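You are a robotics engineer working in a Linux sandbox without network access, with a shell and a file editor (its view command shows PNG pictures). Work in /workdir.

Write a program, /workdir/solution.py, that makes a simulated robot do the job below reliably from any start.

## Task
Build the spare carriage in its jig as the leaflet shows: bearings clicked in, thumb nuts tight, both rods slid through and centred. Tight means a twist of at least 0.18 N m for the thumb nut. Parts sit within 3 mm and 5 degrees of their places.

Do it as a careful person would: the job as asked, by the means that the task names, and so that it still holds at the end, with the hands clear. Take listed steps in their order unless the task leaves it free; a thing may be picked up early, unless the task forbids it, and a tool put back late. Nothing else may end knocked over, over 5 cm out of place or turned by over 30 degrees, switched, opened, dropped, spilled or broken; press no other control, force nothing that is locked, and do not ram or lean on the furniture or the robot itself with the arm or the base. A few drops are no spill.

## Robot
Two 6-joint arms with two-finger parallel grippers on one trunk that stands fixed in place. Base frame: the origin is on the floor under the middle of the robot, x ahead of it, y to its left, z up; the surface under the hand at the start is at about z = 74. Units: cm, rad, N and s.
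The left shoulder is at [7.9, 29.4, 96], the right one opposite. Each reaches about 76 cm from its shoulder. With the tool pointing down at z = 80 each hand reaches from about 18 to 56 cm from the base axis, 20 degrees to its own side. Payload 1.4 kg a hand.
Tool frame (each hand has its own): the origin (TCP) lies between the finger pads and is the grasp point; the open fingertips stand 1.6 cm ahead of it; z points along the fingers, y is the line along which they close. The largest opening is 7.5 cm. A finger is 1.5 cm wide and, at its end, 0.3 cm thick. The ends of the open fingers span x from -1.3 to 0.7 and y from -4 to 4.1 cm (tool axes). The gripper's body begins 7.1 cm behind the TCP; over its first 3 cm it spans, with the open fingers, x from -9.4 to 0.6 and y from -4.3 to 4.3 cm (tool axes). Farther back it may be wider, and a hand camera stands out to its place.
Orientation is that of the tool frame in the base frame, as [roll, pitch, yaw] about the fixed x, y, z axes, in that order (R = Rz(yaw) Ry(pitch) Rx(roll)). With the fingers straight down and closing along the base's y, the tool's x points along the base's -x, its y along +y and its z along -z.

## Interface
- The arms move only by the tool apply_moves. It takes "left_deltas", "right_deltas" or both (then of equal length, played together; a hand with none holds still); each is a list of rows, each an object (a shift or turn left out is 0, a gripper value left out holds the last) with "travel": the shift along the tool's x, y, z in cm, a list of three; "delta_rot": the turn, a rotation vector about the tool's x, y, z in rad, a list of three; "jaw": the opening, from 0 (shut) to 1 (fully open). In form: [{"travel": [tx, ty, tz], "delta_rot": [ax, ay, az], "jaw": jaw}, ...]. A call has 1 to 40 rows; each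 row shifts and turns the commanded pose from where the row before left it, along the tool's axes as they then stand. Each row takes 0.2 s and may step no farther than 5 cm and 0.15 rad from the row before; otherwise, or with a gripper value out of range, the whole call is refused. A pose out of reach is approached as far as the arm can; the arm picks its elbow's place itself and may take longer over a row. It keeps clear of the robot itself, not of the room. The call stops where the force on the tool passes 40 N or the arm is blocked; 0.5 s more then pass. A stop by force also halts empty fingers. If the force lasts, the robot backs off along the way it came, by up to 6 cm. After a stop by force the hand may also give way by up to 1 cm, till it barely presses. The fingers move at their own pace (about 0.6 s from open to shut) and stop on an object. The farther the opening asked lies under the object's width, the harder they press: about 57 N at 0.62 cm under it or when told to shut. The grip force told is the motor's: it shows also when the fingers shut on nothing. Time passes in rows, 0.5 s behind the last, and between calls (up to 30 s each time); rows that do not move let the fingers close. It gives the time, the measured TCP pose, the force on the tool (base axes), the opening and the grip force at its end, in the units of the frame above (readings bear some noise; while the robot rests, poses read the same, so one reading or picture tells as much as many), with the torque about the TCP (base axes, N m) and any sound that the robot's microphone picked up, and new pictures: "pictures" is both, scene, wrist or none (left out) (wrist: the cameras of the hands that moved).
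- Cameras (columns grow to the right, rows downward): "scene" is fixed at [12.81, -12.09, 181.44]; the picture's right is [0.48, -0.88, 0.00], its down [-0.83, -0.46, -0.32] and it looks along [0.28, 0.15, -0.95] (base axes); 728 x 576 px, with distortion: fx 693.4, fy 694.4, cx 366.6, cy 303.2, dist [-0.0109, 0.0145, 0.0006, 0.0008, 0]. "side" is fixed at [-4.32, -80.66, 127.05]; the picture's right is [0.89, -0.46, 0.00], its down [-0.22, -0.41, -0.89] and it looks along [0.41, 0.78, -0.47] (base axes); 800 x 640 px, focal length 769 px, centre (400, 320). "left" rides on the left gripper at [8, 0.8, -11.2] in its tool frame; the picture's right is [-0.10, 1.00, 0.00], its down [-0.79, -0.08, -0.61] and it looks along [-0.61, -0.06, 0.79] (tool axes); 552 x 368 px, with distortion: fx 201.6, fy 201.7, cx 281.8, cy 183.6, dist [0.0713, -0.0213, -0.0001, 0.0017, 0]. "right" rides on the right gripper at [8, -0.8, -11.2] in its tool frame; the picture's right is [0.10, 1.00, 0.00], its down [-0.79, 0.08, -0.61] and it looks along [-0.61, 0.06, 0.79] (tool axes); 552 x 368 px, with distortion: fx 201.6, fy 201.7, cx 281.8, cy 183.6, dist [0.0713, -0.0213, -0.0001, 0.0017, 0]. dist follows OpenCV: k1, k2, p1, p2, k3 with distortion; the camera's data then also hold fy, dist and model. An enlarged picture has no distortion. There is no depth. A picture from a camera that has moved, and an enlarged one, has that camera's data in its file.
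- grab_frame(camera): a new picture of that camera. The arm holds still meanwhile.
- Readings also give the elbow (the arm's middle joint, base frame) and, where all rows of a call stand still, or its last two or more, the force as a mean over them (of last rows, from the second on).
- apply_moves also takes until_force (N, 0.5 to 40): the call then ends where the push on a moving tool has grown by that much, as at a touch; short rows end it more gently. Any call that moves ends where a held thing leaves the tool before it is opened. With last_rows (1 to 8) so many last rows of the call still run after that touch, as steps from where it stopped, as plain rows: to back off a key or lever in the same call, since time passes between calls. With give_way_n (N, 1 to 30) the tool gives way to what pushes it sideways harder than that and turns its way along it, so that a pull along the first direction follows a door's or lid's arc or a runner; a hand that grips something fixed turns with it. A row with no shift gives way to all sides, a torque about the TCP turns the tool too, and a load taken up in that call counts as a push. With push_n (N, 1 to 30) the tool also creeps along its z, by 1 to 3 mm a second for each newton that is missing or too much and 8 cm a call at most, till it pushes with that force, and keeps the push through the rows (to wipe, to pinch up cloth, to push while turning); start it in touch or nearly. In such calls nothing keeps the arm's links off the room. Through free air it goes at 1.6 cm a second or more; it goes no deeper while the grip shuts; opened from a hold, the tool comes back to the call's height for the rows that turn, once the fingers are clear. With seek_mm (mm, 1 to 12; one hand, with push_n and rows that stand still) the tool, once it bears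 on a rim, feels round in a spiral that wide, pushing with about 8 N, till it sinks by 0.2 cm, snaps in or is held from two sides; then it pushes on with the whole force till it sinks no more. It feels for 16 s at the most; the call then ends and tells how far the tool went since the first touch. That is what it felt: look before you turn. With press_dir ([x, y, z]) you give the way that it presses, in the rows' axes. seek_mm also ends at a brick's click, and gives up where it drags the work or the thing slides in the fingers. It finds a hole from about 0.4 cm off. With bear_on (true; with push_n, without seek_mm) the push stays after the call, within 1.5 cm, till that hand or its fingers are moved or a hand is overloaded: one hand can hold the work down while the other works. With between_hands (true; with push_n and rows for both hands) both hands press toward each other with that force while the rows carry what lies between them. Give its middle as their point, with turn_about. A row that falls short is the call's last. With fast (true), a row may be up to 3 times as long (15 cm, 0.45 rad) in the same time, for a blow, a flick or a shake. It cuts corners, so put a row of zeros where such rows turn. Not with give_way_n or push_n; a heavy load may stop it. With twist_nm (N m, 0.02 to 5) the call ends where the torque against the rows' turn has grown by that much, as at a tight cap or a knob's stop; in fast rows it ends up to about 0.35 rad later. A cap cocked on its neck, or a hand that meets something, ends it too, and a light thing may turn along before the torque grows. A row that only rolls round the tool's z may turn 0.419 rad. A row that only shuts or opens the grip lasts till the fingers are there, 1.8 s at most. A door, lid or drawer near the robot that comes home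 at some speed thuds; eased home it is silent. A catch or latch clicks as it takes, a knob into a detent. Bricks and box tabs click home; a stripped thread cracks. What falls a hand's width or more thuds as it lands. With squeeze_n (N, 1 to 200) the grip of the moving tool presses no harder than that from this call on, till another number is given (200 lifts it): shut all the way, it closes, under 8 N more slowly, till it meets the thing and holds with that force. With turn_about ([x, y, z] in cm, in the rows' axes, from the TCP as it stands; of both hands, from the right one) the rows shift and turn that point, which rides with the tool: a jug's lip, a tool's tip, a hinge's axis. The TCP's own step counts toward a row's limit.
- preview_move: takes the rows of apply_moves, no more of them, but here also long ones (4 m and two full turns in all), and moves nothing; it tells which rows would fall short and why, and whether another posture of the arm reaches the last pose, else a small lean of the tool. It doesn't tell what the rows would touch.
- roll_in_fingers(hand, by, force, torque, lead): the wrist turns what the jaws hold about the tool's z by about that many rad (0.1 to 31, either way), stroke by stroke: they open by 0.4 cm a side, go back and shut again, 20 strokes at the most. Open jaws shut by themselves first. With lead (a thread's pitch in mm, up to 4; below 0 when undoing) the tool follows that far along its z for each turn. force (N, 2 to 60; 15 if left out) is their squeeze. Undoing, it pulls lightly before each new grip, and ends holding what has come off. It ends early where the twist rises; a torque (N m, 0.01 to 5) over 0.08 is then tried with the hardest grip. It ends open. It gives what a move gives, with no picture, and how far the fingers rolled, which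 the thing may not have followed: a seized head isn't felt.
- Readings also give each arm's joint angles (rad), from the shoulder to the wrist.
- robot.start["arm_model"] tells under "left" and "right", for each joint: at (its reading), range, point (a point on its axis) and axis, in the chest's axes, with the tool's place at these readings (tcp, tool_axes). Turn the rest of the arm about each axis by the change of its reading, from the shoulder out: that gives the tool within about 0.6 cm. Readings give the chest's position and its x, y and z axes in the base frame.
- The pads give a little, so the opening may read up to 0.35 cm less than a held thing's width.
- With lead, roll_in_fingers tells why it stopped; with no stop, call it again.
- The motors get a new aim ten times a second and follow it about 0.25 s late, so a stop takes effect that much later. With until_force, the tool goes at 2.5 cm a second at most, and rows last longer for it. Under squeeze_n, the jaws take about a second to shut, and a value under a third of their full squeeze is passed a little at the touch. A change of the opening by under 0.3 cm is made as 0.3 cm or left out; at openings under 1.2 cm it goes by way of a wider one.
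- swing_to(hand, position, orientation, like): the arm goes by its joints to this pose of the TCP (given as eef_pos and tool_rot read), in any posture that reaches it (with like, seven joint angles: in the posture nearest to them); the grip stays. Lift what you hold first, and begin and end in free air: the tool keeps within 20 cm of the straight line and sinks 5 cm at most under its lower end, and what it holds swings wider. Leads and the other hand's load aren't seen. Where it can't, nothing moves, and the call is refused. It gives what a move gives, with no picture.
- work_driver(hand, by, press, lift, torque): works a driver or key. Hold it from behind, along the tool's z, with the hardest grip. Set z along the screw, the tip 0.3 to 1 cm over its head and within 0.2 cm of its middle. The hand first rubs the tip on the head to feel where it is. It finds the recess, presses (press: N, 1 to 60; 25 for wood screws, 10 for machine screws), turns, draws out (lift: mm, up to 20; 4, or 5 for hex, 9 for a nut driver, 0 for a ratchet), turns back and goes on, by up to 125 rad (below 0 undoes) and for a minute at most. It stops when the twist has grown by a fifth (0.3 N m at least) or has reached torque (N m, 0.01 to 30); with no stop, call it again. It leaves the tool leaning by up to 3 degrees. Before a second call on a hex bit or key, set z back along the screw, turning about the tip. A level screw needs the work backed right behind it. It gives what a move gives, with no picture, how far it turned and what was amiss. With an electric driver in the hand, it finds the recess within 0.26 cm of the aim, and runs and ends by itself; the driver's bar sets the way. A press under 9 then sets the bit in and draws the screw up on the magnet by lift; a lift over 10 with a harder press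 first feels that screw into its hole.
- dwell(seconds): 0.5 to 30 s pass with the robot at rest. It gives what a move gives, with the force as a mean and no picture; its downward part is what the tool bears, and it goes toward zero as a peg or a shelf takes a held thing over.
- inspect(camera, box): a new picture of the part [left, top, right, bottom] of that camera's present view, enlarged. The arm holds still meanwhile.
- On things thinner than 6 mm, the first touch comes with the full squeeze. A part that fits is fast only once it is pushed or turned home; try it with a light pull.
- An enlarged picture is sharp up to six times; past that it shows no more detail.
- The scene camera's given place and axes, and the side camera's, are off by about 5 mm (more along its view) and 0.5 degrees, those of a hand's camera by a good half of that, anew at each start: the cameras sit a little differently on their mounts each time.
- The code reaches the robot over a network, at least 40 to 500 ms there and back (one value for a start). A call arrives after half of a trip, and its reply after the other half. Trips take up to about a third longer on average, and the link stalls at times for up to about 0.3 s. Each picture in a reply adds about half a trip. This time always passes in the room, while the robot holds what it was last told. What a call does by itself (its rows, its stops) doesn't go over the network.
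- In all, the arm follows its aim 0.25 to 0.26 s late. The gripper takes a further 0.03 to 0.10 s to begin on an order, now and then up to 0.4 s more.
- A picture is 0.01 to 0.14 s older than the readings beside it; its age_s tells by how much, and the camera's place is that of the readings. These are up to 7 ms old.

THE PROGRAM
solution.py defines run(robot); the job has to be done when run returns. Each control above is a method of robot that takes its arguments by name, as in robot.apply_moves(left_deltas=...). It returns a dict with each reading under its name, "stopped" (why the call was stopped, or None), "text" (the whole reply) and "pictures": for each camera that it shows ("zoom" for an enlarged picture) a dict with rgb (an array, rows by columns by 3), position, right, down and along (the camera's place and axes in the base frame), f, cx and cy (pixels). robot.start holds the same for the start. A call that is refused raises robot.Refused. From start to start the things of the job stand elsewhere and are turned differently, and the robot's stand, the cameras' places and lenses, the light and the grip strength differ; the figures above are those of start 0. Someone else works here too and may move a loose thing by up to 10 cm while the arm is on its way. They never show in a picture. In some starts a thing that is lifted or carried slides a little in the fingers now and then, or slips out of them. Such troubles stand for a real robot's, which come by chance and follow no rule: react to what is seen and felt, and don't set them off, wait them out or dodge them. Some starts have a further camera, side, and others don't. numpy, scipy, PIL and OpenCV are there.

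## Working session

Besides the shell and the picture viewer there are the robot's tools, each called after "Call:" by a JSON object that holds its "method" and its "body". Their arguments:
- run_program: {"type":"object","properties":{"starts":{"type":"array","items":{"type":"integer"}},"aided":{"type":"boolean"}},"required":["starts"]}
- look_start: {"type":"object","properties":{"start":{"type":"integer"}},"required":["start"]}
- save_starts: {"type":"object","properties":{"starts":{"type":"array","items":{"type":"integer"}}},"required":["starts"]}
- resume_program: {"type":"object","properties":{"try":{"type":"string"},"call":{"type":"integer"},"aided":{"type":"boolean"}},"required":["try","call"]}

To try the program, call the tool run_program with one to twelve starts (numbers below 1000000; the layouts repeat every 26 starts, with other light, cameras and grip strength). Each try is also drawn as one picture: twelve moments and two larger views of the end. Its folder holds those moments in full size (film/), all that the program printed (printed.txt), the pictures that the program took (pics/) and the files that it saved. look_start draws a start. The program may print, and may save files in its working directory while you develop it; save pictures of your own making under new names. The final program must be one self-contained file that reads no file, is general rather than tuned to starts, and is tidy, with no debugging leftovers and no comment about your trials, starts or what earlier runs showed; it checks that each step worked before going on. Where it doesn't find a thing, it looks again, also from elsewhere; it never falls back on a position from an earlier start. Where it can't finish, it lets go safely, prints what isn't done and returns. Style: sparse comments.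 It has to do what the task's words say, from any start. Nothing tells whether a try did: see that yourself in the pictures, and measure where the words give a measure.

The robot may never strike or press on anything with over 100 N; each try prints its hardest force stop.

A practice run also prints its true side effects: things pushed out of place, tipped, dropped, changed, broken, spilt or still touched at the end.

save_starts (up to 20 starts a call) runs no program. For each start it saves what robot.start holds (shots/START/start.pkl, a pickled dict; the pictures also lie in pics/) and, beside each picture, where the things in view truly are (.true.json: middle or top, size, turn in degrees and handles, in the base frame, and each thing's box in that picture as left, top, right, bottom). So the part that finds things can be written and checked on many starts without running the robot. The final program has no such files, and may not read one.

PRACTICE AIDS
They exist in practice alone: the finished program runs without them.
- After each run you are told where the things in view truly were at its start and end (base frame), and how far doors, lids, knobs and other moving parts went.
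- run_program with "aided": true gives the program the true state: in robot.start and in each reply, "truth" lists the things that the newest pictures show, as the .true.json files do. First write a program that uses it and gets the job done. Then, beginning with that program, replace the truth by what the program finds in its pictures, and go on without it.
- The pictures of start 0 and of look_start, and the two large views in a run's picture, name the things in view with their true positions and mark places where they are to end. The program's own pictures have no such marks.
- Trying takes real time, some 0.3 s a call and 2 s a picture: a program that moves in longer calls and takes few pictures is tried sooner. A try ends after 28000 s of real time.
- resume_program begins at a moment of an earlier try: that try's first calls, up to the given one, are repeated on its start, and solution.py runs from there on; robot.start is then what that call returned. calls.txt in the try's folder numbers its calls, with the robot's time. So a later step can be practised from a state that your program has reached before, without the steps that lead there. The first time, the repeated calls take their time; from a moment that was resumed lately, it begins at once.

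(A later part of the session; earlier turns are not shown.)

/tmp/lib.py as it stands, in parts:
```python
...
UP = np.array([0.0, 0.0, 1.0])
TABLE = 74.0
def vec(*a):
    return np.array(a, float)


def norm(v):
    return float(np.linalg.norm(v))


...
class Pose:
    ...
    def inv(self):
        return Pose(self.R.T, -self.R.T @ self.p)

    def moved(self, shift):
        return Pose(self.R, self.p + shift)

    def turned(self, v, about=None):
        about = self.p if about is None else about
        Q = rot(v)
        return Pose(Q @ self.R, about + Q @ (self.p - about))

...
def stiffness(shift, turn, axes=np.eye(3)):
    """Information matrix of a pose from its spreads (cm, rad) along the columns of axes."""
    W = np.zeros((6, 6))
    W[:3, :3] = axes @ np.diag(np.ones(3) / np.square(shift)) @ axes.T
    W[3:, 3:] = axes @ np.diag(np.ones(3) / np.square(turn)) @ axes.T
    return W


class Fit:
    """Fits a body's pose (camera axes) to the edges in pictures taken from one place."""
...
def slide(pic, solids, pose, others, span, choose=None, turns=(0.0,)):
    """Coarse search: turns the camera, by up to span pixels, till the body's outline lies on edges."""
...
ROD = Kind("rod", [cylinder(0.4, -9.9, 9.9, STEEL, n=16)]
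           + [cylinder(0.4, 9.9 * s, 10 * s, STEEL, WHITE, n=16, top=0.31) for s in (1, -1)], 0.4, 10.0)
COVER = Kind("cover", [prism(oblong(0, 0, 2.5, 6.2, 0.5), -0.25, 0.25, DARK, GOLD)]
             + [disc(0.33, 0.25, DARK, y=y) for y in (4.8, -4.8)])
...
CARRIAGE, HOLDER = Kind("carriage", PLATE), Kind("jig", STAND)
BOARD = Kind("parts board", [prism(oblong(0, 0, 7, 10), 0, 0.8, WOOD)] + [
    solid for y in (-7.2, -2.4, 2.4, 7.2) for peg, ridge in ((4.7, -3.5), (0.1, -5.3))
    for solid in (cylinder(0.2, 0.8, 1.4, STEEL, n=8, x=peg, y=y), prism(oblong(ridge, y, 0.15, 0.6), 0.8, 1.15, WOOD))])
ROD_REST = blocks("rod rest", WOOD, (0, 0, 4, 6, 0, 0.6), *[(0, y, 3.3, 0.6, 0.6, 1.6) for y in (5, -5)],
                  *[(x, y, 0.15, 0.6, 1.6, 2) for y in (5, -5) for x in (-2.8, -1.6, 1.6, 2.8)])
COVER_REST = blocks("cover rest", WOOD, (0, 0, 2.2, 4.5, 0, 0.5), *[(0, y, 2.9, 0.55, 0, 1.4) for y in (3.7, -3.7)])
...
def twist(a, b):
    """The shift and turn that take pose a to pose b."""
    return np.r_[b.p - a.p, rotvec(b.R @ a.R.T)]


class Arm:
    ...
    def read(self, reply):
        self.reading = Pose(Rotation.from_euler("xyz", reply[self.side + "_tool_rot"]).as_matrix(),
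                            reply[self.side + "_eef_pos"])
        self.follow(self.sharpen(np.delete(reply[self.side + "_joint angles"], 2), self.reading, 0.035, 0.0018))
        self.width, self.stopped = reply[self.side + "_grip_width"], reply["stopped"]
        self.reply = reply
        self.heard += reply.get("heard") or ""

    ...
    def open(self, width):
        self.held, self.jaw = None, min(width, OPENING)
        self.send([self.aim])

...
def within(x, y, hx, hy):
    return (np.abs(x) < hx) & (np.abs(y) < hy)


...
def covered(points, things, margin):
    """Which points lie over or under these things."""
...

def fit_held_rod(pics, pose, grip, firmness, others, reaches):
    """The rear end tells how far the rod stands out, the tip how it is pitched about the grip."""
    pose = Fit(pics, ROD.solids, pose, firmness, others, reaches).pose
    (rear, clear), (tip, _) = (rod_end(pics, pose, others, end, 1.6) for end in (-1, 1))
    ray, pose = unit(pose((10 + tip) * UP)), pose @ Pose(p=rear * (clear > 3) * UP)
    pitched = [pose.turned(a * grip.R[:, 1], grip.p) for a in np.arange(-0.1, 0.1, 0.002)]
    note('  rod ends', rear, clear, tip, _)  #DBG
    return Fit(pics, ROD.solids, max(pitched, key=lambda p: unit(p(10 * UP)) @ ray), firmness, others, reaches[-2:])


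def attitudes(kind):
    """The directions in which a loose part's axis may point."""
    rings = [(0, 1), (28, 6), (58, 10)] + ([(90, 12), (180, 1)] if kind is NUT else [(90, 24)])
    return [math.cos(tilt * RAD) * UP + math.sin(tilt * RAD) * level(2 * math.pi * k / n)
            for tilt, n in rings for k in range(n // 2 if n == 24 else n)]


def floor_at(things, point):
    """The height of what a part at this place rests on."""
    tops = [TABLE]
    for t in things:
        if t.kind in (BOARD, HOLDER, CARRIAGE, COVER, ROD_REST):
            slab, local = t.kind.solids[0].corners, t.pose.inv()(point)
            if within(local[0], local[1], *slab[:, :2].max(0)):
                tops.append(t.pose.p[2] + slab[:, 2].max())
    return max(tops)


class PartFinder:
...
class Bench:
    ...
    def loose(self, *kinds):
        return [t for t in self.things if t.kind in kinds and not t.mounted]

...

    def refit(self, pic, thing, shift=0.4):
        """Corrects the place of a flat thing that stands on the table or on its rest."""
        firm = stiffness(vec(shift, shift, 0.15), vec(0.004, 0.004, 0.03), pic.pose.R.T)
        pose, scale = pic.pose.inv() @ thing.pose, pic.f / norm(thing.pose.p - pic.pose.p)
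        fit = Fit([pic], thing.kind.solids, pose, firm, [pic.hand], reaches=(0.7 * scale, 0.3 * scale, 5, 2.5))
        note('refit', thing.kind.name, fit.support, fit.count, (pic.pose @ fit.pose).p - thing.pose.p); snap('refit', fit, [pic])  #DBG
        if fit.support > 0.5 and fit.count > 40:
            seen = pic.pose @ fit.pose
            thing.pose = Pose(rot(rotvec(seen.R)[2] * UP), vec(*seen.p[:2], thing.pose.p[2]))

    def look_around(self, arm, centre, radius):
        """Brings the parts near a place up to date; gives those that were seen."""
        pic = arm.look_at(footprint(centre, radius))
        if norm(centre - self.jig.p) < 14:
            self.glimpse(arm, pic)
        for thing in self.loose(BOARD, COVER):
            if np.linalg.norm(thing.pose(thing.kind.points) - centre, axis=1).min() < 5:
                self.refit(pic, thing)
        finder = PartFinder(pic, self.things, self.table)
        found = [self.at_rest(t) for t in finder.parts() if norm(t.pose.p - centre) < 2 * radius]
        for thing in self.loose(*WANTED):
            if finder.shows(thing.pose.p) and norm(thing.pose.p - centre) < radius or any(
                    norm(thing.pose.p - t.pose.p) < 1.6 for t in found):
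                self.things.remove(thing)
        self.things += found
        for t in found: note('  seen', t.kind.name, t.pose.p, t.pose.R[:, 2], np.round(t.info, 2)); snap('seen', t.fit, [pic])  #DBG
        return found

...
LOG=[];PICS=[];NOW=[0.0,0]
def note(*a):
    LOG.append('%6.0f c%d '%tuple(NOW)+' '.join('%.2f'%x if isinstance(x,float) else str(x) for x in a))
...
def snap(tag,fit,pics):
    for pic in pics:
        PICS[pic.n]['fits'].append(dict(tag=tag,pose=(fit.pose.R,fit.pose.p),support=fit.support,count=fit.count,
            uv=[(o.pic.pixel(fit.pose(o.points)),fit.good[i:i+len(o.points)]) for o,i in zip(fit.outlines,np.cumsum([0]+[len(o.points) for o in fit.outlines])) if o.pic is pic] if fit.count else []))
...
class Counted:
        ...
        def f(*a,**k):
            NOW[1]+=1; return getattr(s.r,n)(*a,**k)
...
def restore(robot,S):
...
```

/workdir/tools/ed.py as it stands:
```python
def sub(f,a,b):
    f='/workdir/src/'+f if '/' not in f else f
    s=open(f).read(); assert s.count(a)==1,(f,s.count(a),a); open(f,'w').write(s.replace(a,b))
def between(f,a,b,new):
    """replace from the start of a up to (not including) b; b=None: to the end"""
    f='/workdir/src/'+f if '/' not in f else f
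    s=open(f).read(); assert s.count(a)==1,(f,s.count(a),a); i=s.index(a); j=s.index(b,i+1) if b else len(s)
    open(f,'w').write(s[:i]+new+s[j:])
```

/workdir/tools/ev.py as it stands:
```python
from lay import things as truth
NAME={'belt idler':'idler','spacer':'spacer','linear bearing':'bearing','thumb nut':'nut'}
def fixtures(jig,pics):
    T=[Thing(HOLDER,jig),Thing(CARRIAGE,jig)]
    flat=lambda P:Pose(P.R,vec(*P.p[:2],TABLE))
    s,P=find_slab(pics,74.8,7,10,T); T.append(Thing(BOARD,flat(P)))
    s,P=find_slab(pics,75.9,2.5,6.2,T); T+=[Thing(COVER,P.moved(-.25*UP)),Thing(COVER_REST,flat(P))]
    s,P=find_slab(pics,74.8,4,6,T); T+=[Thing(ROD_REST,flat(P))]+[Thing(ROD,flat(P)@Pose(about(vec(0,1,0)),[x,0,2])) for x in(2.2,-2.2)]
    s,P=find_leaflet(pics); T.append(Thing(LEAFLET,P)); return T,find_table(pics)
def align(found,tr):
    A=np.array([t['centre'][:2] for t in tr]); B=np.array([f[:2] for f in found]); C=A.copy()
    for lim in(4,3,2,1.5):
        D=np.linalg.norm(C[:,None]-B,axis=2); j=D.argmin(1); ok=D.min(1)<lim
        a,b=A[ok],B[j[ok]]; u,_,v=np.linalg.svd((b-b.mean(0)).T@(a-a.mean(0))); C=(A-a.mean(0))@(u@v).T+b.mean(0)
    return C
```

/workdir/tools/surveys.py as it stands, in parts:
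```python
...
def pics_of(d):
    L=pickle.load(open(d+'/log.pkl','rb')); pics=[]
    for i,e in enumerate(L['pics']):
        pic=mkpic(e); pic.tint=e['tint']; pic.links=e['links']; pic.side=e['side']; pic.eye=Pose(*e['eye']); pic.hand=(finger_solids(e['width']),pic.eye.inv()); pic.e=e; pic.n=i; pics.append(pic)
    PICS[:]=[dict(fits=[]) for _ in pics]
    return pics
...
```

```bash
cd /workdir && for d in runs/015*; do if grep -q "plan rod" $d/log.txt; then echo == $d; sed -n '/plan rod/,$p' $d/log.txt | cut -c1-190 | head -34; fi; done 2>/dev/null | head -130; cat tools/load.py tools/surveys.py tools/planall.py
```

```text
== runs/015_start1094
   174 c114 plan rod [ 44.45 -39.37  76.  ] right direct True merit 2.67 z [-0.03 -0.57 -0.82] y [ 1.   -0.05  0.  ] (35, 12.0)
   174 c114 travel right [ 44.58 -36.88  82.66] rise 0 least 3.47
   180 c117 measure rod 0.44 199 [ 0.04 -0.3   0.04] [ 0.03  1.   -0.  ]
   180 c117 plan rod [ 44.45 -39.37  76.  ] right direct True merit 2.67 z [-0.03 -0.57 -0.82] y [ 1.   -0.05  0.  ] (35, 12.0)
   180 c117 travel right [ 44.58 -36.88  82.66] rise 0 least 4.85
   182 c120 measure rod 0.42 186 [ 0.09 -0.31  0.1 ] [ 0.03  1.   -0.  ]
   182 c120 plan rod [ 44.45 -39.37  76.  ] right direct True merit 2.67 z [-0.03 -0.57 -0.82] y [ 1.   -0.05  0.  ] (35, 12.0)
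   182 c120 travel right [ 44.58 -36.88  82.66] rise 0 least 4.30
   184 c123 measure rod 0.45 192 [ 0.04 -0.34  0.05] [ 0.03  1.   -0.  ]
   184 c123 plan rod [ 44.45 -39.37  76.  ] right direct True merit 2.67 z [-0.03 -0.57 -0.82] y [ 1.   -0.05  0.  ] (35, 12.0)
   184 c123 travel right [ 44.58 -36.88  82.66] rise 0 least 4.85
   186 c126 measure rod 0.45 191 [ 0.05 -0.33  0.07] [ 0.03  1.   -0.  ]
   186 c126 plan rod [ 44.45 -39.37  76.  ] right direct True merit 2.67 z [-0.03 -0.57 -0.82] y [ 1.   -0.05  0.  ] (35, 12.0)
   186 c126 travel right [ 44.58 -36.88  82.66] rise 0 least 4.43
   188 c129 measure rod 0.72 206 [ 0.35  0.1  -0.24] [0.07 1.   0.02]
   192 c132 measure rod 0.61 117 [0.12 0.28 0.14] [0.07 1.   0.  ]
   198 c137 at grip [-0.11  0.01  0.07]
   199 c138 shut 0.72 of 0.80
   201 c140 held rod 0.73 93 1 [ 0.03  0.   -0.17  0.05  0.15  0.11] w 0.72
   201 c140 CHECKPOINT held call 140
   201 c140 travel right [ 51.17 -35.12  82.85] rise 3 least 2.48
   213 c143 sight right doubt 0.10 sup 0.74 529 [ 0.33 -0.19  0.07  0.62 -0.13 -0.04]
   217 c148 held rod 0.84 204 1 [-0.02  0.02 -0.01 -0.07 -0.8  -0.04] w 0.72
   217 c148 register 0.90 267 [ 0.05 -0.01 -0.02] [0.06 0.03 0.09]
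   217 c148 line up [ 0.28 -0.07  0.12] [-0.58  0.01 -0.25]
   221 c155 held rod 0.77 212 1 [-0.03 -0.01 -0.02  0.07 -0.27  0.02] w 0.72
   221 c155 register 0.80 390 [-0.02  0.3   0.07] [ 0.29 -0.1   0.07]
   221 c155 line up [ 0.07 -0.28 -0.03] [ 0.11 -0.    0.32]
   230 c163 lined [-0.06  0.03 -0.05]
   232 c164 entering (0, 0) [-0.1  -0.08 -0.19]
   235 c166 sliding 4 [-0.07 -0.02 -0.07] [0.011, -0.044, 0.014, -0.013, -0.026, 0.015]
   237 c167 sliding 6.50 [-0.09  0.03 -0.1 ] [0.012, -0.045, 0.015, -0.015, -0.024, 0.017]
   239 c168 sliding 8.60 [-0.12  0.22 -0.15] [0.017, -0.044, 0.014, -0.017, -0.023, 0.019]
   242 c171 seated 0.89 123 [-0.09  0.   -0.16  1.05 -0.43  0.07]
== runs/015_start1095
   272 c146 plan rod [ 46.4 -25.8  76. ] right direct True merit 2.82 z [ 0.31  0.48 -0.82] y [-0.84  0.54  0.  ] (35, 12.0)
   272 c146 travel right [ 45.05 -27.89  82.66] rise 0 least 4.08
   276 c148   seen nut [ 47.02 -14.93  74.93] [0.02 0.23 0.97] [  0.55   0.51 102.     1.16]
   276 c149 measure rod 0.86 222 [-0.06 -0.26 -0.13] [ 0.53  0.85 -0.  ]
   281 c152 measure rod 0.73 126 [-0.08  0.07 -0.02] [ 0.52  0.85 -0.  ]
   290 c158 at grip [-0.04 -0.03  0.19]
   291 c159 shut 0.70 of 0.80
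   293 c161 held rod 0.67 89 1 [-0.17  0.04  0.29 -0.12 -1.48 -0.07] w 0.70
   293 c161 CHECKPOINT held call 161
   293 c161 travel right [ 49.63 -26.32  83.01] rise 0 least 2.52
   297 c163 sight right doubt 0.11 sup 0.72 563 [ 0.26 -0.12  0.18  0.12  0.02  0.08]
   302 c168 held rod 0.91 212 1 [-0.09 -0.01 -0.19  0.12  1.56 -0.16] w 0.70
   302 c168 register 0.91 588 [0.15 0.04 0.1 ] [ 0.06 -0.41 -0.22]
   302 c168 line up [0.18 0.19 0.56] [ 1.74  0.06 -0.47]
   308 c175 held rod 0.92 213 1 [ 0.01 -0.   -0.02  0.11  0.06 -0.07] w 0.70
   308 c175 register 0.86 706 [-0.05  0.06  0.06] [ 0.24  0.11 -0.02]
   308 c175 line up [-0.04 -0.41 -0.07] [0.4  0.01 0.22]
   319 c183 lined [-0.07  0.04 -0.1 ]
   322 c184 entering (0, 0) [-0.35  1.07 -0.07]
   331 c191 lined [-0.14 -0.03 -0.08]
   333 c192 entering (0, 0) [0.   0.14 0.04]
   336 c194 sliding 4 [0.13 0.01 0.05] [0.004, -0.04, 0.017, -0.026, -0.002, 0.014]
   339 c195 sliding 6.50 [ 0.03 -0.05 -0.06] [0.005, 0.022, -0.016, -0.023, -0.006, 0.009]
   341 c196 sliding 8.60 [ 0.08  0.19 -0.02] [0.008, 0.027, -0.025, -0.021, 0.003, 0.011]
   344 c199 seated 0.89 127 [ 0.03  0.   -0.24  3.49 -0.29 -0.48]
   344 c199 CHECKPOINT end call 199
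== runs/015_start1098
   240 c151 plan rod [ 53.44 -22.23  76.  ] right direct True merit 2.74 z [ 0.06  0.57 -0.82] y [-0.99  0.1   0.  ] (35, 12.0)
   240 c151 travel right [ 53.18 -24.7   82.66] rise 0 least 2.59
   245 c154 measure rod 0.91 204 [ 0.19  0.08 -0.24] [ 0.1   0.99 -0.  ]
   249 c157 measure rod 0.84 124 [ 0.04  0.38 -0.16] [ 0.1   0.99 -0.  ]
   252 c159 at grip [-0.05 -0.   -0.11]
   253 c160 shut 0.70 of 0.80
   256 c162 held rod 0.86 92 1 [-0.02  0.02 -0.18  0.16 -0.   -0.14] w 0.70
   256 c162 CHECKPOINT held call 162
   256 c162 travel right [ 57.66 -19.98  82.94] rise 0 least 4.00
   258 c164 sight right doubt 0.11 sup 0.75 532 [ 0.06 -0.19  0.17  0.12  0.08 -0.15]
   263 c169 held rod 0.91 217 1 [-0.04  0.    0.03  0.3  -0.16  0.02] w 0.70
   263 c169 register 0.88 376 [0.08 0.06 0.14] [ 0.28 -0.08 -0.1 ]
   263 c169 line up [0.18 0.07 0.42] [ 0.54 -0.02 -0.05]
   268 c176 held rod 0.91 213 1 [-0.01 -0.   -0.    0.02  0.03  0.04] w 0.68
   268 c176 register 0.81 474 [-0.02  0.04  0.08] [ 0.1  -0.2  -0.32]
   268 c176 line up [-0.25 -0.51 -0.14] [ 1.11 -0.04  0.25]
   277 c184 lined [ 0.06 -0.02  0.08]
   280 c185 entering (0, 0) [0.07 0.23 0.21]
   282 c187 sliding 4 [ 0.1  -0.07  0.15] [0.004, 0.023, -0.015, -0.021, -0.019, 0.013]
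   285 c188 sliding 6.50 [0.02 0.04 0.05] [0.009, 0.023, -0.018, -0.018, 0.016, 0.019]
   287 c189 sliding 8.60 [0.04 0.04 0.04] [0.008, 0.02, -0.009, -0.02, 0.014, 0.019]
   290 c192 seated 0.98 125 [ 0.02 -0.   -0.03  3.29 -0.12 -0.01]
   290 c192 CHECKPOINT end call 192
== runs/015_start1107
   175 c122 plan rod [ 33.15 -24.3   76.  ] left direct True merit 2.55 z [-0.22 -0.54 -0.81] y [ 0.83 -0.54  0.14] (35, 12.0)
   175 c122 travel left [ 34.43 -22.16  82.67] rise 0 least 4.23
   182 c125 measure rod 0.41 231 [ 0.04  0.52 -0.33] [0.55 0.83 0.02]
   182 c125 plan rod [ 33.15 -24.3   76.  ] left direct True merit 2.54 z [-0.22 -0.54 -0.81] y [ 0.83 -0.54  0.14] (35, 12.0)
   182 c125 travel left [ 34.43 -22.16  82.67] rise 0 least 4.82
   184 c128 measure rod 0.49 187 [-0.08 -0.11 -0.08] [ 0.54  0.84 -0.  ]
   184 c128 plan rod [ 33.15 -24.3   76.  ] left direct True merit 2.54 z [-0.22 -0.54 -0.81] y [ 0.83 -0.54  0.14] (35, 12.0)
   184 c128 travel left [ 34.43 -22.16  82.67] rise 0 least 3.45
   187 c131 measure rod 0.41 204 [-0.15  0.29 -0.28] [0.56 0.83 0.02]
   187 c131 plan rod [ 33.15 -24.3   76.  ] left direct True merit 2.54 z [-0.22 -0.54 -0.81] y [ 0.83 -0.54  0.14] (35, 12.0)
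   187 c131 travel left [ 34.43 -22.16  82.67] rise 0 least 4.30
   189 c134 measure rod 0.39 216 [-0.06 -0.08 -0.04] [0.54 0.84 0.  ]
   189 c134 plan rod [ 33.15 -24.3   76.  ] left direct True merit 2.54 z [-0.22 -0.54 -0.81] y [ 0.83 -0.54  0.14] (35, 12.0)
   189 c134 travel left [ 34.43 -22.16  82.67] rise 0 least 4.82
   191 c137 measure rod 0.41 226 [-0.09  0.47 -0.22] [0.56 0.83 0.01]
   191 c137 plan rod [ 33.15 -24.3   76.  ] left direct True merit 2.54 z [-0.22 -0.54 -0.81] y [ 0.83 -0.54  0.14] (35, 12.0)
   191 c137 travel left [ 34.43 -22.16  82.67] rise 0 least 4.82
   194 c140 measure rod 0.42 200 [-0.04  0.02 -0.08] [0.54 0.84 0.  ]
   194 c140 plan rod [ 33.15 -24.3   76.  ] left direct True merit 2.54 z [-0.22 -0.54 -0.81] y [ 0.83 -0.54  0.14] (35, 12.0)
   194 c140 travel left [ 34.43 -22.16  82.67] rise 0 least 4.25
   196 c143 measure rod 0.46 207 [-0.26 -0.43  0.03] [ 0.54  0.84 -0.  ]
   196 c143 plan rod [ 33.15 -24.3   76.  ] left direct True merit 2.54 z [-0.22 -0.54 -0.81] y [ 0.83 -0.54  0.14] (35, 12.0)
   196 c143 travel left [ 34.43 -22.16  82.67] rise 0 least 4.82
   198 c146 measure rod 0.40 218 [-0.08  0.23 -0.24] [0.55 0.83 0.01]
   198 c146 plan rod [ 33.15 -24.3   76.  ] left direct True merit 2.54 z [-0.22 -0.54 -0.81] y [ 0.83 -0.54  0.14] (35, 12.0)
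   198 c146 travel left [ 34.43 -22.16  82.67] rise 0 least 4.82
   200 c149 measure rod 0.48 204 [-0.25 -0.46  0.04] [ 0.54  0.84 -0.  ]
   200 c149 plan rod [ 33.15 -24.3   76.  ] left direct True merit 2.54 z [-0.22 -0.54 -0.81] y [ 0.83 -0.54  0.14] (35, 12.0)
   200 c149 travel left [ 34.43 -22.16  82.67] rise 0 least 4.82
   203 c152 measure rod 0.44 197 [-0.13 -0.26  0.05] [ 0.54  0.84 -0.  ]
   203 c152 Traceback (most recent call last):
  File "solution.py", line 2079, in run
    main(job,extra)
    ~~~~^^^^^^^^^^^
== runs/015_start1109
   273 c183 plan rod [ 33.13 -15.43  76.  ] left direct True merit 2.90 z [ 0.15 -0.55 -0.82] y [0.97 0.26 0.  ] (35, 12.0)
   273 c183 travel right [ 26. -48.  98.] rise 0 least 2.49
   279 c184    text right stops so far: 1
   279 c184 travel left [ 32.48 -13.03  82.66] rise 0 least 4.77
   285 c185    text left stops so far: 1
   285 c187 measure rod 0.73 215 [-0.19 -0.04 -0.08] [-0.25  0.97  0.01]
   287 c188    text left stops so far: 1
   288 c189    text left stops so far: 1
def mkpic(e,pose=None):
    R,p=e['pose'] if pose is None else (pose.R,pose.p)
    return Picture(dict(f=e['f'],cx=e['c'][0],cy=e['c'][1],rgb=e['rgb'],right=R[:,0],down=R[:,1],along=R[:,2],position=p))
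def load10(n):
    L=pickle.load(open(f'/workdir/runs/010_start{n}/log.pkl','rb')); jig=Pose(*L[-1]['jig']); out=[]
    for side in('left','right'):
        a=Arm.__new__(Arm); a.kin=Kinematics(side,vec(6,30 if side=='left' else -30,96)); a.side=side
        a.errors=[e for e in L if e['tag']=='cal' and e['side']==side][-1]['errors']
        for e in L:
            if e.get('side')==side and 'rgb' in e:
                pic=mkpic(e,a.model(e['q'],a.errors)@Pose(*e['eye'])); pic.tint=vec(-.16,-.2); pic.tag=e['tag']; pic.side=side; pic.hand=(finger_solids(e['width']),Pose(*e['eye']).inv()); out.append(pic)
    return jig,out
def loadrun(name,call=None):
    import glob
    d=glob.glob('/workdir/runs/'+name+'*')[0]
    L=pickle.load(open(d+'/log.pkl','rb')); pics=[]
    for i,e in enumerate(L['pics']):
        pic=mkpic(e); pic.tint=e['tint']; pic.links=e['links']; pic.side=e['side']; pic.eye=Pose(*e['eye']); pic.hand=(finger_solids(e['width']),pic.eye.inv()); pic.e=e; pic.n=i; pics.append(pic)
    PICS[:]=[dict(fits=[]) for _ in pics]
    S=pickle.load(open(d+'/states.pkl','rb'))
    job,extra=restore(None,S[call or min(S)])
    return job,pics,L
import glob,re,sys
sys.path.insert(0,'/workdir/tools'); exec(open('/workdir/tools/ev.py').read())
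def pics_of(d):
    L=pickle.load(open(d+'/log.pkl','rb')); pics=[]
    for i,e in enumerate(L['pics']):
        pic=mkpic(e); pic.tint=e['tint']; pic.links=e['links']; pic.side=e['side']; pic.eye=Pose(*e['eye']); pic.hand=(finger_solids(e['width']),pic.eye.inv()); pic.e=e; pic.n=i; pics.append(pic)
    PICS[:]=[dict(fits=[]) for _ in pics]
    return pics
def survey_of(d,more=False):
    n=int(d.split('start')[-1])
    if '/010_' in d:
        jig,pics=load10(n); return n,jig,[p for p in pics if p.tag in('near','far')]
    pics=pics_of(d); f=[p for p in pics if p.e['fits'] and p.e['fits'][0]['tag']=='sight'][4]
    jig=f.pose@Pose(*f.e['fits'][0]['pose']); jig=Pose(rot(rotvec(jig.R)[2]*UP),vec(*jig.p[:2],DECK))
    S=[p for p in pics if not p.e['fits'] and 415<p.f<430 and p.e['width']<1]
    return n,jig,S if more else S[:12]
ALL=sorted(glob.glob('/workdir/runs/010_*')+glob.glob('/workdir/runs/015_*'))
exec(open('/tmp/lib.py').read())
import sys; sys.path.insert(0,'tools'); exec(open('tools/ev.py').read())
def fake(n):
    jig,pics=load10(n); pics=[p for p in pics if p.tag in('near','far','jig')]
    job=Job.__new__(Job); job.arms=job.right,job.left=Arm.__new__(Arm),Arm.__new__(Arm)
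    for a,s,sg in zip(job.arms,('right','left'),(-1,1)):
        a.side,a.sign,a.kin,a.errors,a.trim,a.held=s,sg,Kinematics(s,vec(6,30*sg,96)),USUAL,Pose(),None
    job.things=[Thing(PLATFORM, Pose(p=TABLE * UP)),Thing(HOLDER,jig),Thing(CARRIAGE,jig)]; job.jig=jig
    job.find_fixtures(pics); job.list_parts([p for p in pics if p.side=='left']); return job
for n in map(int,sys.argv[1:]):
    job=fake(n); print(n,job.jig.p)
    for kind,pose in STEPS:
        place=job.jig@pose; ts=sorted(job.loose(kind),key=lambda t:norm(t.pose.p-place.p))
        if not ts: continue
        t0=time.time(); r=job.choose(ts[0],place,job.arms); 
        print(' ',kind.name,ts[0].pose.p,'%.1fs'%(time.time()-t0),r and ('%.2f'%r[0],r[1].side,r[3],r[2].tool.R[:,2],tuple(map(int,r[2].key))))
        ts[0].pose,ts[0].mounted=place,True
```

```bash
cd /workdir && cp -r src /tmp/src_016 && grep -h -E "on clip|seated|  stands|entering|down \[|press" runs/015*/log.txt | cut -c1-130 | awk '{$1="";$2="";print}' | head -120 | cut -c1-100; python tools/lay.py 2>&1 | head -40 | cut -c1-220
```

```text
  entering (0, 0) [-0.09 -0.06 -0.29]
  down [-0.17 -0.11 -0.44]
  seated 0.89 133 [ 0.07 -0.09 0.08 2. -3.03 1.24]
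  entering (0, 0) [-0.07 0.02 -0.21]
  down [-0.08 0.07 -0.34]
  seated 0.91 122 [-0.02 0.12 -0.02 -1.17 -1.14 -0.05]
  entering (0, 0) [0.13 0.01 0.17]
  down [ 0.18 -0.02 0.02]
  seated 0.91 90 [-0.19 -0.06 -0.01 1.03 0.49 -0.45]
  stands [ 0.1 -0.04 0.42]
  stands [ 0.01 -0.13 0.43]
  seated 0.00 0 [-0. 0. 0. -0. -0. -0.]
  entering (0, 0) [-0.1 -0. 0. ]
  down [-0.12 -0.03 -0.25]
  seated 0.67 139 [-0.02 -0.05 0.02 0.13 -0.23 0.18]
  on clip [ 0.05 0.04 -0.2 ]
  seated 0.78 129 [ 0.06 -0.11 0.07 0.42 -0.03 0.22]
  press 6 [0.27 0.07 0.05] [-8.0, -2.6, 9.0] [0.002, 0.062, 0.037, -0.004, -0.001, 0.003]
  press 14 [0.39 0.09 0.19] [4.4, 1.5, 18.8] [0.008, 0.11, 0.06, -0.001, 0.002, 0.003]
  press 16 snap [0.45 0.07 0.26] [4.2, 0.4, 21.1] [0.011, 0.123, 0.067, 0.0, 0.001, 0.004]
  on clip [ 0.03 0. -0.05]
  seated 0.86 117 [-0.06 -0.03 -0.11 1.5 0.78 0.68]
  press 6 [ 0.32 0.12 -0.02] [1.6, -1.1, 9.1] [0.005, 0.062, 0.036, -0.001, 0.001, 0.002]
  press 14 snap [0.46 0.16 0.22] [2.3, -0.8, 17.9] [0.01, 0.113, 0.052, 0.008, -0.0, 0.002]
  entering (0, 0) [-0.1 -0.08 -0.19]
  seated 0.89 123 [-0.09 0. -0.16 1.05 -0.43 0.07]
  on clip [-0.09 0.03 -0.4 ]
  seated 0.80 148 [-0.04 -0.02 0.08 -0.03 0.08 -0.13]
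  press 6 [0.15 0.15 0.07] [3.7, 3.9, 9.9] [-0.003, 0.066, 0.03, 0.003, 0.001, 0.003]
  press 14 snap [0.22 0.2 0.25] [3.9, 3.6, 19.3] [-0.008, 0.113, 0.054, 0.005, 0.001, 0.004]
  on clip [ 0.15 0.03 -0.03]
  seated 0.81 140 [-0.05 -0.05 -0.06 0.12 0.82 0.32]
  press 6 [ 0.1 0.06 -0.06] [1.4, 1.7, 8.9] [0.002, 0.062, 0.035, 0.0, 0.001, 0.002]
  press 14 [0.24 0.08 0.06] [5.5, 0.8, 19.4] [0.005, 0.111, 0.058, -0.0, 0.003, 0.003]
  press 16 snap [0.28 0.08 0.13] [-2.3, -3.0, 20.2] [0.006, 0.122, 0.069, 0.0, 0.002, 0.004]
  entering (0, 0) [-0.35 1.07 -0.07]
  entering (0, 0) [0. 0.14 0.04]
  seated 0.89 127 [ 0.03 0. -0.24 3.49 -0.29 -0.48]
  on clip [0.04 0.02 0.01]
  seated 0.67 113 [ 0.1 0.05 -0.1 -1.43 0.68 -0. ]
  press 6 [-0.1 0.14 -0.11] [0.8, -1.1, 7.9] [-0.004, 0.071, 0.022, 0.041, -0.016, 0.002]
  press 14 [0.01 0.07 0.06] [-3.7, -0.2, 17.3] [-0.015, 0.12, 0.059, 0.064, -0.03, 0.006]
  press 16 [0.04 0.05 0.11] [-6.3, 0.9, 19.6] [-0.017, 0.132, 0.069, 0.068, -0.034, 0.006]
  press 18 snap [ 0.2 -0.05 0.27] [-2.1, -1.5, 23.1] [-0.019, 0.149, 0.065, 0.078, -0.037, 0.006]
  on clip [-0.01 -0.02 -0.12]
  seated 0.50 119 [-0.04 0.01 -0.17 0.53 0.01 2. ]
  press 6 [0.12 0.02 0.08] [-9.5, -5.2, 7.2] [-0.002, 0.061, 0.032, 0.024, -0.002, 0.001]
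  press 14 [ 0.15 -0. 0.38] [3.9, 3.3, 18.0] [-0.01, 0.112, 0.068, 0.047, -0.007, 0.002]
  press 16 [ 0.19 -0.01 0.46] [-6.9, -2.8, 19.1] [-0.012, 0.129, 0.074, 0.047, -0.008, 0.003]
  press 18 snap [0.27 0.03 0.66] [0.9, 2.0, 21.3] [-0.012, 0.142, 0.074, 0.053, -0.011, 0.002]
  entering (0, 0) [0.07 0.23 0.21]
  seated 0.98 125 [ 0.02 -0. -0.03 3.29 -0.12 -0.01]
  entering (0, 0) [-0.47 0.3 -0.79]
  stands [-0.44 0.32 0.05]
  entering (0, 0) [-0.04 0.04 0.24]
  down [-0.05 0.11 -0.24]
  seated 0.80 166 [ 0.01 -0.04 0.03 -0.03 -0.01 -0.53]
  entering (0, 0) [0. 0.13 0.1 ]
  down [-0.02 0.18 -0.13]
  seated 0.83 162 [-0.19 -0.01 0.1 -2.3 -3.05 0.52]
  entering (0, 0) [ 0.02 0.13 -0.15]
  down [ 0.01 0.18 -0.59]
  seated 0.91 150 [-0.05 0.05 0.11 -2.84 -2.49 -0.05]
  entering (0, 0) [0.13 0.08 0.03]
  down [ 0.1 0.05 -0.58]
  seated 0.80 134 [ 0.01 -0.04 0.11 0.32 0.89 0.03]
  stands [-0.13 0.2 0.06]
  stands [0.15 0.11 0.92]
  seated 0.59 258 [ 0.1 0.05 0.16 -0.41 -1.77 0.5 ]
  entering (0, 0) [-0.02 0.02 -0.01]
  down [-0.04 0.02 -0.26]
  seated 0.79 179 [-0.01 -0.01 -0.02 -1.48 -1.9 -0.15]
  entering (0, 0) [0.15 0.04 0.59]
  down [ 0.13 0.03 -0.27]
  seated 0.78 144 [-0.06 0.01 -0.2 -3.57 -2.98 0.05]
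  entering (0, 0) [ 0.11 -0.05 -0.08]
  down [ 0.12 -0.03 -0.34]
  seated 0.78 154 [-0.06 0.05 0.1 -2.67 4.11 -0.41]
  entering (0, 0) [-0.12 0.11 -0.8 ]
  stands [-0.23 0.21 -0.13]
  entering (0, 0) [ 0.02 -0.11 0.03]
  down [ 0.05 -0.11 -0.38]
  seated 0.73 163 [-0.02 0.05 0.2 -2.23 4.47 0.33]
  on clip [-0.07 -0.09 -0.06]
  seated 0.89 135 [-0.09 0.14 0.09 -0.8 -0.7 -0.33]
  press 6 [ 0.11 -0.28 0.02] [8.7, -3.2, 12.2] [0.008, 0.052, 0.035, 0.002, 0.004, 0.003]
  press 14 [ 0.25 -0.25 0.24] [3.5, -0.4, 17.5] [0.012, 0.102, 0.059, 0.001, 0.002, 0.003]
  press 16 snap [ 0.29 -0.23 0.33] [3.3, 0.2, 20.1] [0.015, 0.116, 0.066, 0.002, 0.001, 0.005]
  on clip [-0.04 0.02 -0.09]
  seated 0.59 140 [ 0.07 0.04 -0.07 0.04 -0.2 -0.5 ]
  press 6 [ 0.67 -0.31 0.13] [4.0, -2.1, 11.0] [0.004, 0.061, 0.038, -0.002, 0.003, 0.003]
  press 14 [ 0.83 -0.29 0.33] [3.2, -0.5, 18.3] [0.01, 0.108, 0.06, 0.0, 0.003, 0.005]
  press 16 snap [ 0.9 -0.27 0.39] [2.3, 0.9, 21.3] [0.012, 0.123, 0.067, 0.002, 0.002, 0.004]
  on clip [-0.28 0.15 -0.64]
  seated 0.71 126 [-0.02 -0.09 0.18 -5.13 -0.2 -1.2 ]
  press 6 [-0.5 0.34 -0.13] [6.8, -4.5, 11.4] [-0.0, 0.059, 0.042, -0.002, -0.002, -0.0]
  press 14 [-0.42 0.3 0.13] [-7.9, 4.7, 17.1] [0.001, 0.115, 0.052, 0.008, 0.002, 0.004]
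  press 16 [-0.43 0.3 0.2 ] [2.9, -1.1, 21.2] [0.004, 0.128, 0.065, 0.003, 0.001, 0.004]
  press 18 [-0.31 0.25 0.4 ] [5.0, -2.4, 22.8] [0.002, 0.138, 0.071, -0.0, 0.001, 0.005]
  press 20 [-0.25 0.23 0.5 ] [4.2, -2.2, 25.0] [0.005, 0.154, 0.076, 0.003, 0.001, 0.006]
  press 22 [-0.28 0.24 0.57] [3.8, -2.6, 26.4] [0.006, 0.165, 0.083, 0.005, 0.002, 0.007]
  press 24 [-0.24 0.27 0.62] [3.7, -1.5, 29.3] [0.004, 0.177, 0.09, 0.002, 0.0, 0.005]
  on clip [-0.01 -0.01 -0.08]
  seated 0.76 119 [ 0.03 -0.02 -0.03 0.15 -0.41 0.62]
  press 6 [0.4 0.29 0.4 ] [6.1, 4.0, 12.5] [-0.009, 0.069, 0.021, 0.013, -0.003, 0.003]
  press 14 snap [0.45 0.32 0.59] [3.9, 2.4, 20.0] [-0.012, 0.119, 0.038, 0.02, -0.0, 0.003]
  entering (0, 0) [-0.04 -0.07 0.01]
  seated 0.65 132 [-0.04 -0. -0.35 -4.04 -0.29 0.52]
  entering (0, 0) [0.05 0.04 0.24]
  down [ 0.03 0.02 -0.14]
  seated 0.78 143 [-0.1 -0.09 0.16 2.33 -2.6 0.47]
  entering (0, 0) [-0.01 -0.03 -0.01]
  down [-0.14 -0.07 -0.39]
  seated 0.91 112 [ 0.11 0.05 -0.02 0.61 -2.13 1.53]
  entering (0, 0) [0.04 0.01 0.02]
  down [ 0.04 0.01 -0.27]
  seated 0.91 102 [-0.24 -0.04 -0.08 0.45 -0.45 -0.3 ]
  stands [-0.33 0.05 0.3 ]
  stands [-0.15 0.16 0.6 ]
  seated 0.00 0 [-0. -0. 0. 0. 0. 0.]
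Traceback (most recent call last):
  File "/workdir/tools/lay.py", line 25, in <module>
    mont([Image.fromarray(draw(int(n))) for n in sys.argv[1:]],'/workdir/pics/lay.png',4)
    ~~~~^^^^^^^^^^^^^^^^^^^^^^^^^^^^^^^^^^^^^^^^^^^^^^^^^^^^^^^^^^^^^^^^^^^^^^^^^^^^^^^^^
  File "/workdir/tools/mont.py", line 5, in mont
    w,h=size or ims[0].size
                ~~~^^^
IndexError: list index out of range
```

```bash
cd /workdir && cat > /tmp/e1.py <<'E'
import sys; sys.path.insert(0,'/workdir/tools')
from ed import *
between('e_find.py','def fit_held_rod','def attitudes','')
sub('e_find.py','''    tops = [TABLE]
    for t in things:
        if t.kind in (BOARD, HOLDER, CARRIAGE, COVER, ROD_REST):
            slab, local = t.kind.solids[0].corners, t.pose.inv()(point)
            if within(local[0], local[1], *slab[:, :2].max(0)):
                tops.append(t.pose.p[2] + slab[:, 2].max())
    return max(tops)
''','''    tops = [TABLE]
    for t in things:
        if t.kind in (BOARD, HOLDER, CARRIAGE, COVER, COVER_REST, ROD_REST):
            slab, local = t.kind.solids[0].corners, t.pose.inv()(point)
            top = t.pose.p[2] + slab[:, 2].max()
            if within(local[0], local[1], *slab[:, :2].max(0)) and (t.kind is not COVER or point[2] > top - 1):
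                tops.append(top + 0.3 * (t.kind is CARRIAGE and within(abs(local[0]) - 4.2, abs(local[1]) - 3.6, 0.9, 1.3)))
    return max(tops)
''')
between('g_bench.py','    def refit(','    def look_around','''    def group(self, thing):
        """The thing, with the rest that it lies on and whatever else lies there."""
        for rest in self.loose(COVER_REST, ROD_REST):
            load = [t for t in self.loose(COVER, ROD) if t.pose.p[2] > TABLE + 1.5 and covered(t.pose.p, [rest], 0)]
            if thing in load:
                return [rest] + load
        return [thing]

    def refit(self, pic, thing, reach):
        """Corrects the place of a flat or long thing; gives by how much it is seen too high, or None."""
        group, centre = self.group(thing), thing.pose.p
        placed = lambda things: [s.placed(thing.pose.inv() @ t.pose) for t in things for s in t.kind.solids]
        solids, rest = placed(group), placed(t for t in group if t is not thing)
        firm = stiffness(vec(reach, reach, 0.25), vec(0.008, 0.008, 0.08), pic.pose.R.T)
        pose, scale, fits = pic.pose.inv() @ thing.pose, pic.f / norm(centre - pic.pose.p), []
        for yaw in (None, 0, 0.07, -0.07):
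            start = pose if yaw is None else slide(pic, solids, pic.pose.inv() @ thing.pose.turned(yaw * UP), [pic.hand], int(reach * scale))
            fits.append(Fit([pic], solids, start, firm, [pic.hand], (max(0.3 * scale, 6), max(0.12 * scale, 4), 3, 2.5), pose))
            if fits[-1].support > 0.8:
                break
        fit = max(fits, key=lambda f: f.support)
        own = Fit([pic], thing.kind.solids, fit.pose, stiffness(0.05, 0.005), [pic.hand, (rest, fit.pose)], (4, 2.5))
        seen = pic.pose @ fit.pose
        note('refit', thing.kind.name, np.array([f.support for f in fits]), fit.count, 'own', own.support, own.count, twist(thing.pose, seen) * [1, 1, 1, 57, 57, 57]); snap('refit', fit, [pic])  #DBG
        if min(fit.support, own.support) < 0.5 or own.count < 30:
            return None
        yaw = twist(thing.pose, seen)[5]
        for t in group:
            t.pose = t.pose.turned(yaw * UP, centre).moved((seen.p - centre) * (1, 1, 0))
        return seen.p[2] - centre[2]

''')
sub('g_bench.py','self.refit(pic, thing)\n','self.refit(pic, thing, 1.2)\n')
E
python /tmp/e1.py && ./mk.sh && cat > /tmp/t1.py <<'E'
exec(open('/tmp/lib.py').read()); exec(open('/workdir/tools/surveys.py').read())
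import glob
for d in sorted(glob.glob('/workdir/runs/015*')):
    if not os.path.exists(d+'/states.pkl'): continue
    S=pickle.load(open(d+'/states.pkl','rb')); pics=None
    for c,s in S.items():
        if s['tag'] in('rod','cover'):
            pics=pics or pics_of(d); n=0
            for p in pics:
                if p.e['t']>s['t'] and p.e['fits'] and p.e['fits'][0]['tag']=='measure' and n<3:
                    job,_=restore(None,s); K=ROD if s['tag']=='rod' else COVER
                    seen=(p.pose@Pose(*p.e['fits'][0]['pose'])).p
                    ts=job.loose(K); th=min(ts,key=lambda t:norm(t.pose.p-seen))
                    if norm(th.pose.p-seen)>2: continue
                    n+=1; LOG.clear(); t0=time.time(); r=job.refit(p,th,1.5); print(d[-4:],p.n,'old %.2f'%p.e['fits'][0]['support'],LOG[-1][10:],'%.1fs'%(time.time()-t0))
E
python /tmp/t1.py
```

```text
1092 40 old 0.98 refit cover [0.76 0.77 0.76 0.77] 230 own 0.97 177 [ 0.02  0.42  0.2   0.81 -0.25 -0.58] 0.1s
1092 41 old 0.97 refit cover [0.76 0.76 0.76 0.76] 229 own 0.96 184 [-0.02  0.35 -0.04  0.8  -0.24 -0.47] 0.1s
1094 42 old 0.44 refit rod [0.29 0.77 0.21 0.56] 622 own 0.76 199 [ 0.39 -0.29  0.05 -0.5  -0.3  -1.04] 0.3s
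1094 44 old 0.42 refit rod [0.29 0.77 0.22 0.61] 550 own 0.76 169 [ 0.44 -0.27  0.11 -0.67 -0.22 -0.89] 0.2s
1094 46 old 0.45 refit rod [0.27 0.77 0.23 0.56] 596 own 0.77 192 [ 0.4  -0.33  0.05 -0.63 -0.22 -0.99] 0.2s
1095 47 old 0.86 refit rod [0.78 0.79 0.46 0.35] 683 own 0.84 218 [-0.   -0.18 -0.08 -0.25  0.03  1.2 ] 0.2s
1095 48 old 0.73 refit rod [0.73 0.69 0.31 0.28] 484 own 0.74 137 [-0.07 -0.11  0.01 -0.33 -0.03  1.25] 0.2s
1098 51 old 0.91 refit rod [0.83] 612 own 0.92 198 [ 0.2   0.18 -0.17 -0.05 -0.03 -0.04] 0.0s
1098 52 old 0.84 refit rod [0.39 0.55 0.4  0.31] 500 own 0.67 146 [ 0.19 -0.09 -0.04  0.04 -0.11 -0.  ] 0.2s
1100 40 old 0.77 refit cover [0.37 0.69 0.31 0.69] 286 own 0.84 234 [ 0.01  0.58  0.19  0.48 -0.01 -3.01] 0.2s
1100 41 old 0.85 refit cover [0.56 0.7  0.22 0.57] 311 own 0.83 262 [-0.05  0.56 -0.06  0.46  0.03 -2.86] 0.1s
1107 46 old 0.41 refit rod [0.31 0.35 0.29 0.77] 661 own 0.89 215 [ 0.21 -0.29  0.36 -0.28 -0.1  -1.41] 0.2s
1107 48 old 0.49 refit rod [0.35 0.41 0.31 0.79] 573 own 0.84 169 [ 0.12 -0.3   0.34 -0.24  0.06 -1.43] 0.3s
1107 50 old 0.41 refit rod [0.36 0.38 0.27 0.8 ] 622 own 0.86 194 [ 0.12 -0.28  0.38 -0.28  0.03 -1.48] 0.3s
1109 52 old 0.73 refit rod [0.7  0.7  0.35 0.43] 681 own 0.73 207 [-0.14 -0.2   0.08 -0.04 -0.08 -0.71] 0.2s
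1109 53 old 0.73 refit rod [0.4  0.56 0.22 0.35] 410 own 0.77 137 [-0.21 -0.17  0.13 -0.22 -0.1  -0.77] 0.3s
1116 40 old 0.99 refit cover [0.79 0.79 0.79 0.79] 229 own 0.98 182 [ 0.18 -0.12  0.09  0.5  -0.02 -0.95] 0.2s
1116 41 old 0.97 refit cover [0.77 0.77 0.76 0.77] 231 own 0.97 180 [ 0.24 -0.06 -0.04  0.6  -0.09 -0.96] 0.1s
```

```bash
cd /workdir && cat tools/show2.py tools/dbg.py && cat > /tmp/t2.py <<'E'
exec(open('/tmp/lib.py').read()); exec(open('/workdir/tools/surveys.py').read())
from PIL import Image
ims=[]
for d,i in (('015_start1098',52),('015_start1109',53)):
    d='/workdir/runs/'+d; S=pickle.load(open(d+'/states.pkl','rb')); s=[s for s in S.values() if s['tag']=='rod'][0]; pics=pics_of(d); p=pics[i]
    job,_=restore(None,s); seen=(p.pose@Pose(*p.e['fits'][0]['pose'])).p; th=min(job.loose(ROD),key=lambda t:norm(t.pose.p-seen))
    job.refit(p,th,1.5); im=p.rgb.astype(np.uint8).copy(); im=cv2.resize(im,None,fx=1.4,fy=1.4)
    for uv,g in PICS[i]['fits'][-1]['uv']:
        for (u,v),k in zip(uv*1.4,g): cv2.circle(im,(int(u),int(v)),1,(0,255,0) if k else (255,0,0),-1)
    ims.append(im)
Image.fromarray(np.hstack(ims)).save('/tmp/o.png')
E
python /tmp/t2.py
```

```text
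import sys,pickle,glob,numpy as np,cv2
from PIL import Image
sys.path.insert(0,'/workdir/tools'); from mont import mont; from show import draw
ims=[];C={}
for a in sys.argv[1:]:
    r,a=a.split(':')
    if r not in C: C[r]=pickle.load(open(glob.glob('/workdir/runs/*'+r+'*/log.pkl')[-1] if '_' in r else sorted(glob.glob('/workdir/runs/*start'+r+'/log.pkl'))[-1],'rb'))['pics']
    i=int(a.rstrip('n')); im=draw(C[r][i],1,not a.endswith('n')); cv2.putText(im,r+':'+str(i),(5,25),0,0.7,(255,255,0),2); ims.append(Image.fromarray(im))
mont(ims,'/tmp/o.png',2 if len(ims)<=4 else 3,None if len(ims)<=4 else (500,337))
def overlay(pic,fits=(),wire=(),k=2,gamma=0.8):
    im=cv2.resize((255*(np.clip(pic.rgb,0,255)/255)**gamma).astype(np.uint8),None,fx=k,fy=k,interpolation=cv2.INTER_CUBIC)
    P=lambda p:tuple(np.clip(np.round((np.asarray(p)+.5)*k*16-8),-1e6,1e6).astype(int).tolist())
    for solids,pose in wire:
        for s in solids:
            px=pic.pixel(pose(s.corners))
            for a,b,_,_ in s.edges: cv2.line(im,P(px[a]),P(px[b]),(0,255,255),1,cv2.LINE_AA,4)
    for f in fits:
        i=0
        for o in f.outlines:
            uv=o.pic.pixel(f.pose(o.points))
            if o.pic is pic:
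                for j,p in enumerate(uv): cv2.circle(im,P(p),16,(0,255,0) if f.good[i+j] else (255,0,0),-1,cv2.LINE_AA,4)
            i+=len(uv)
    from PIL import Image
    return Image.fromarray(im)
```

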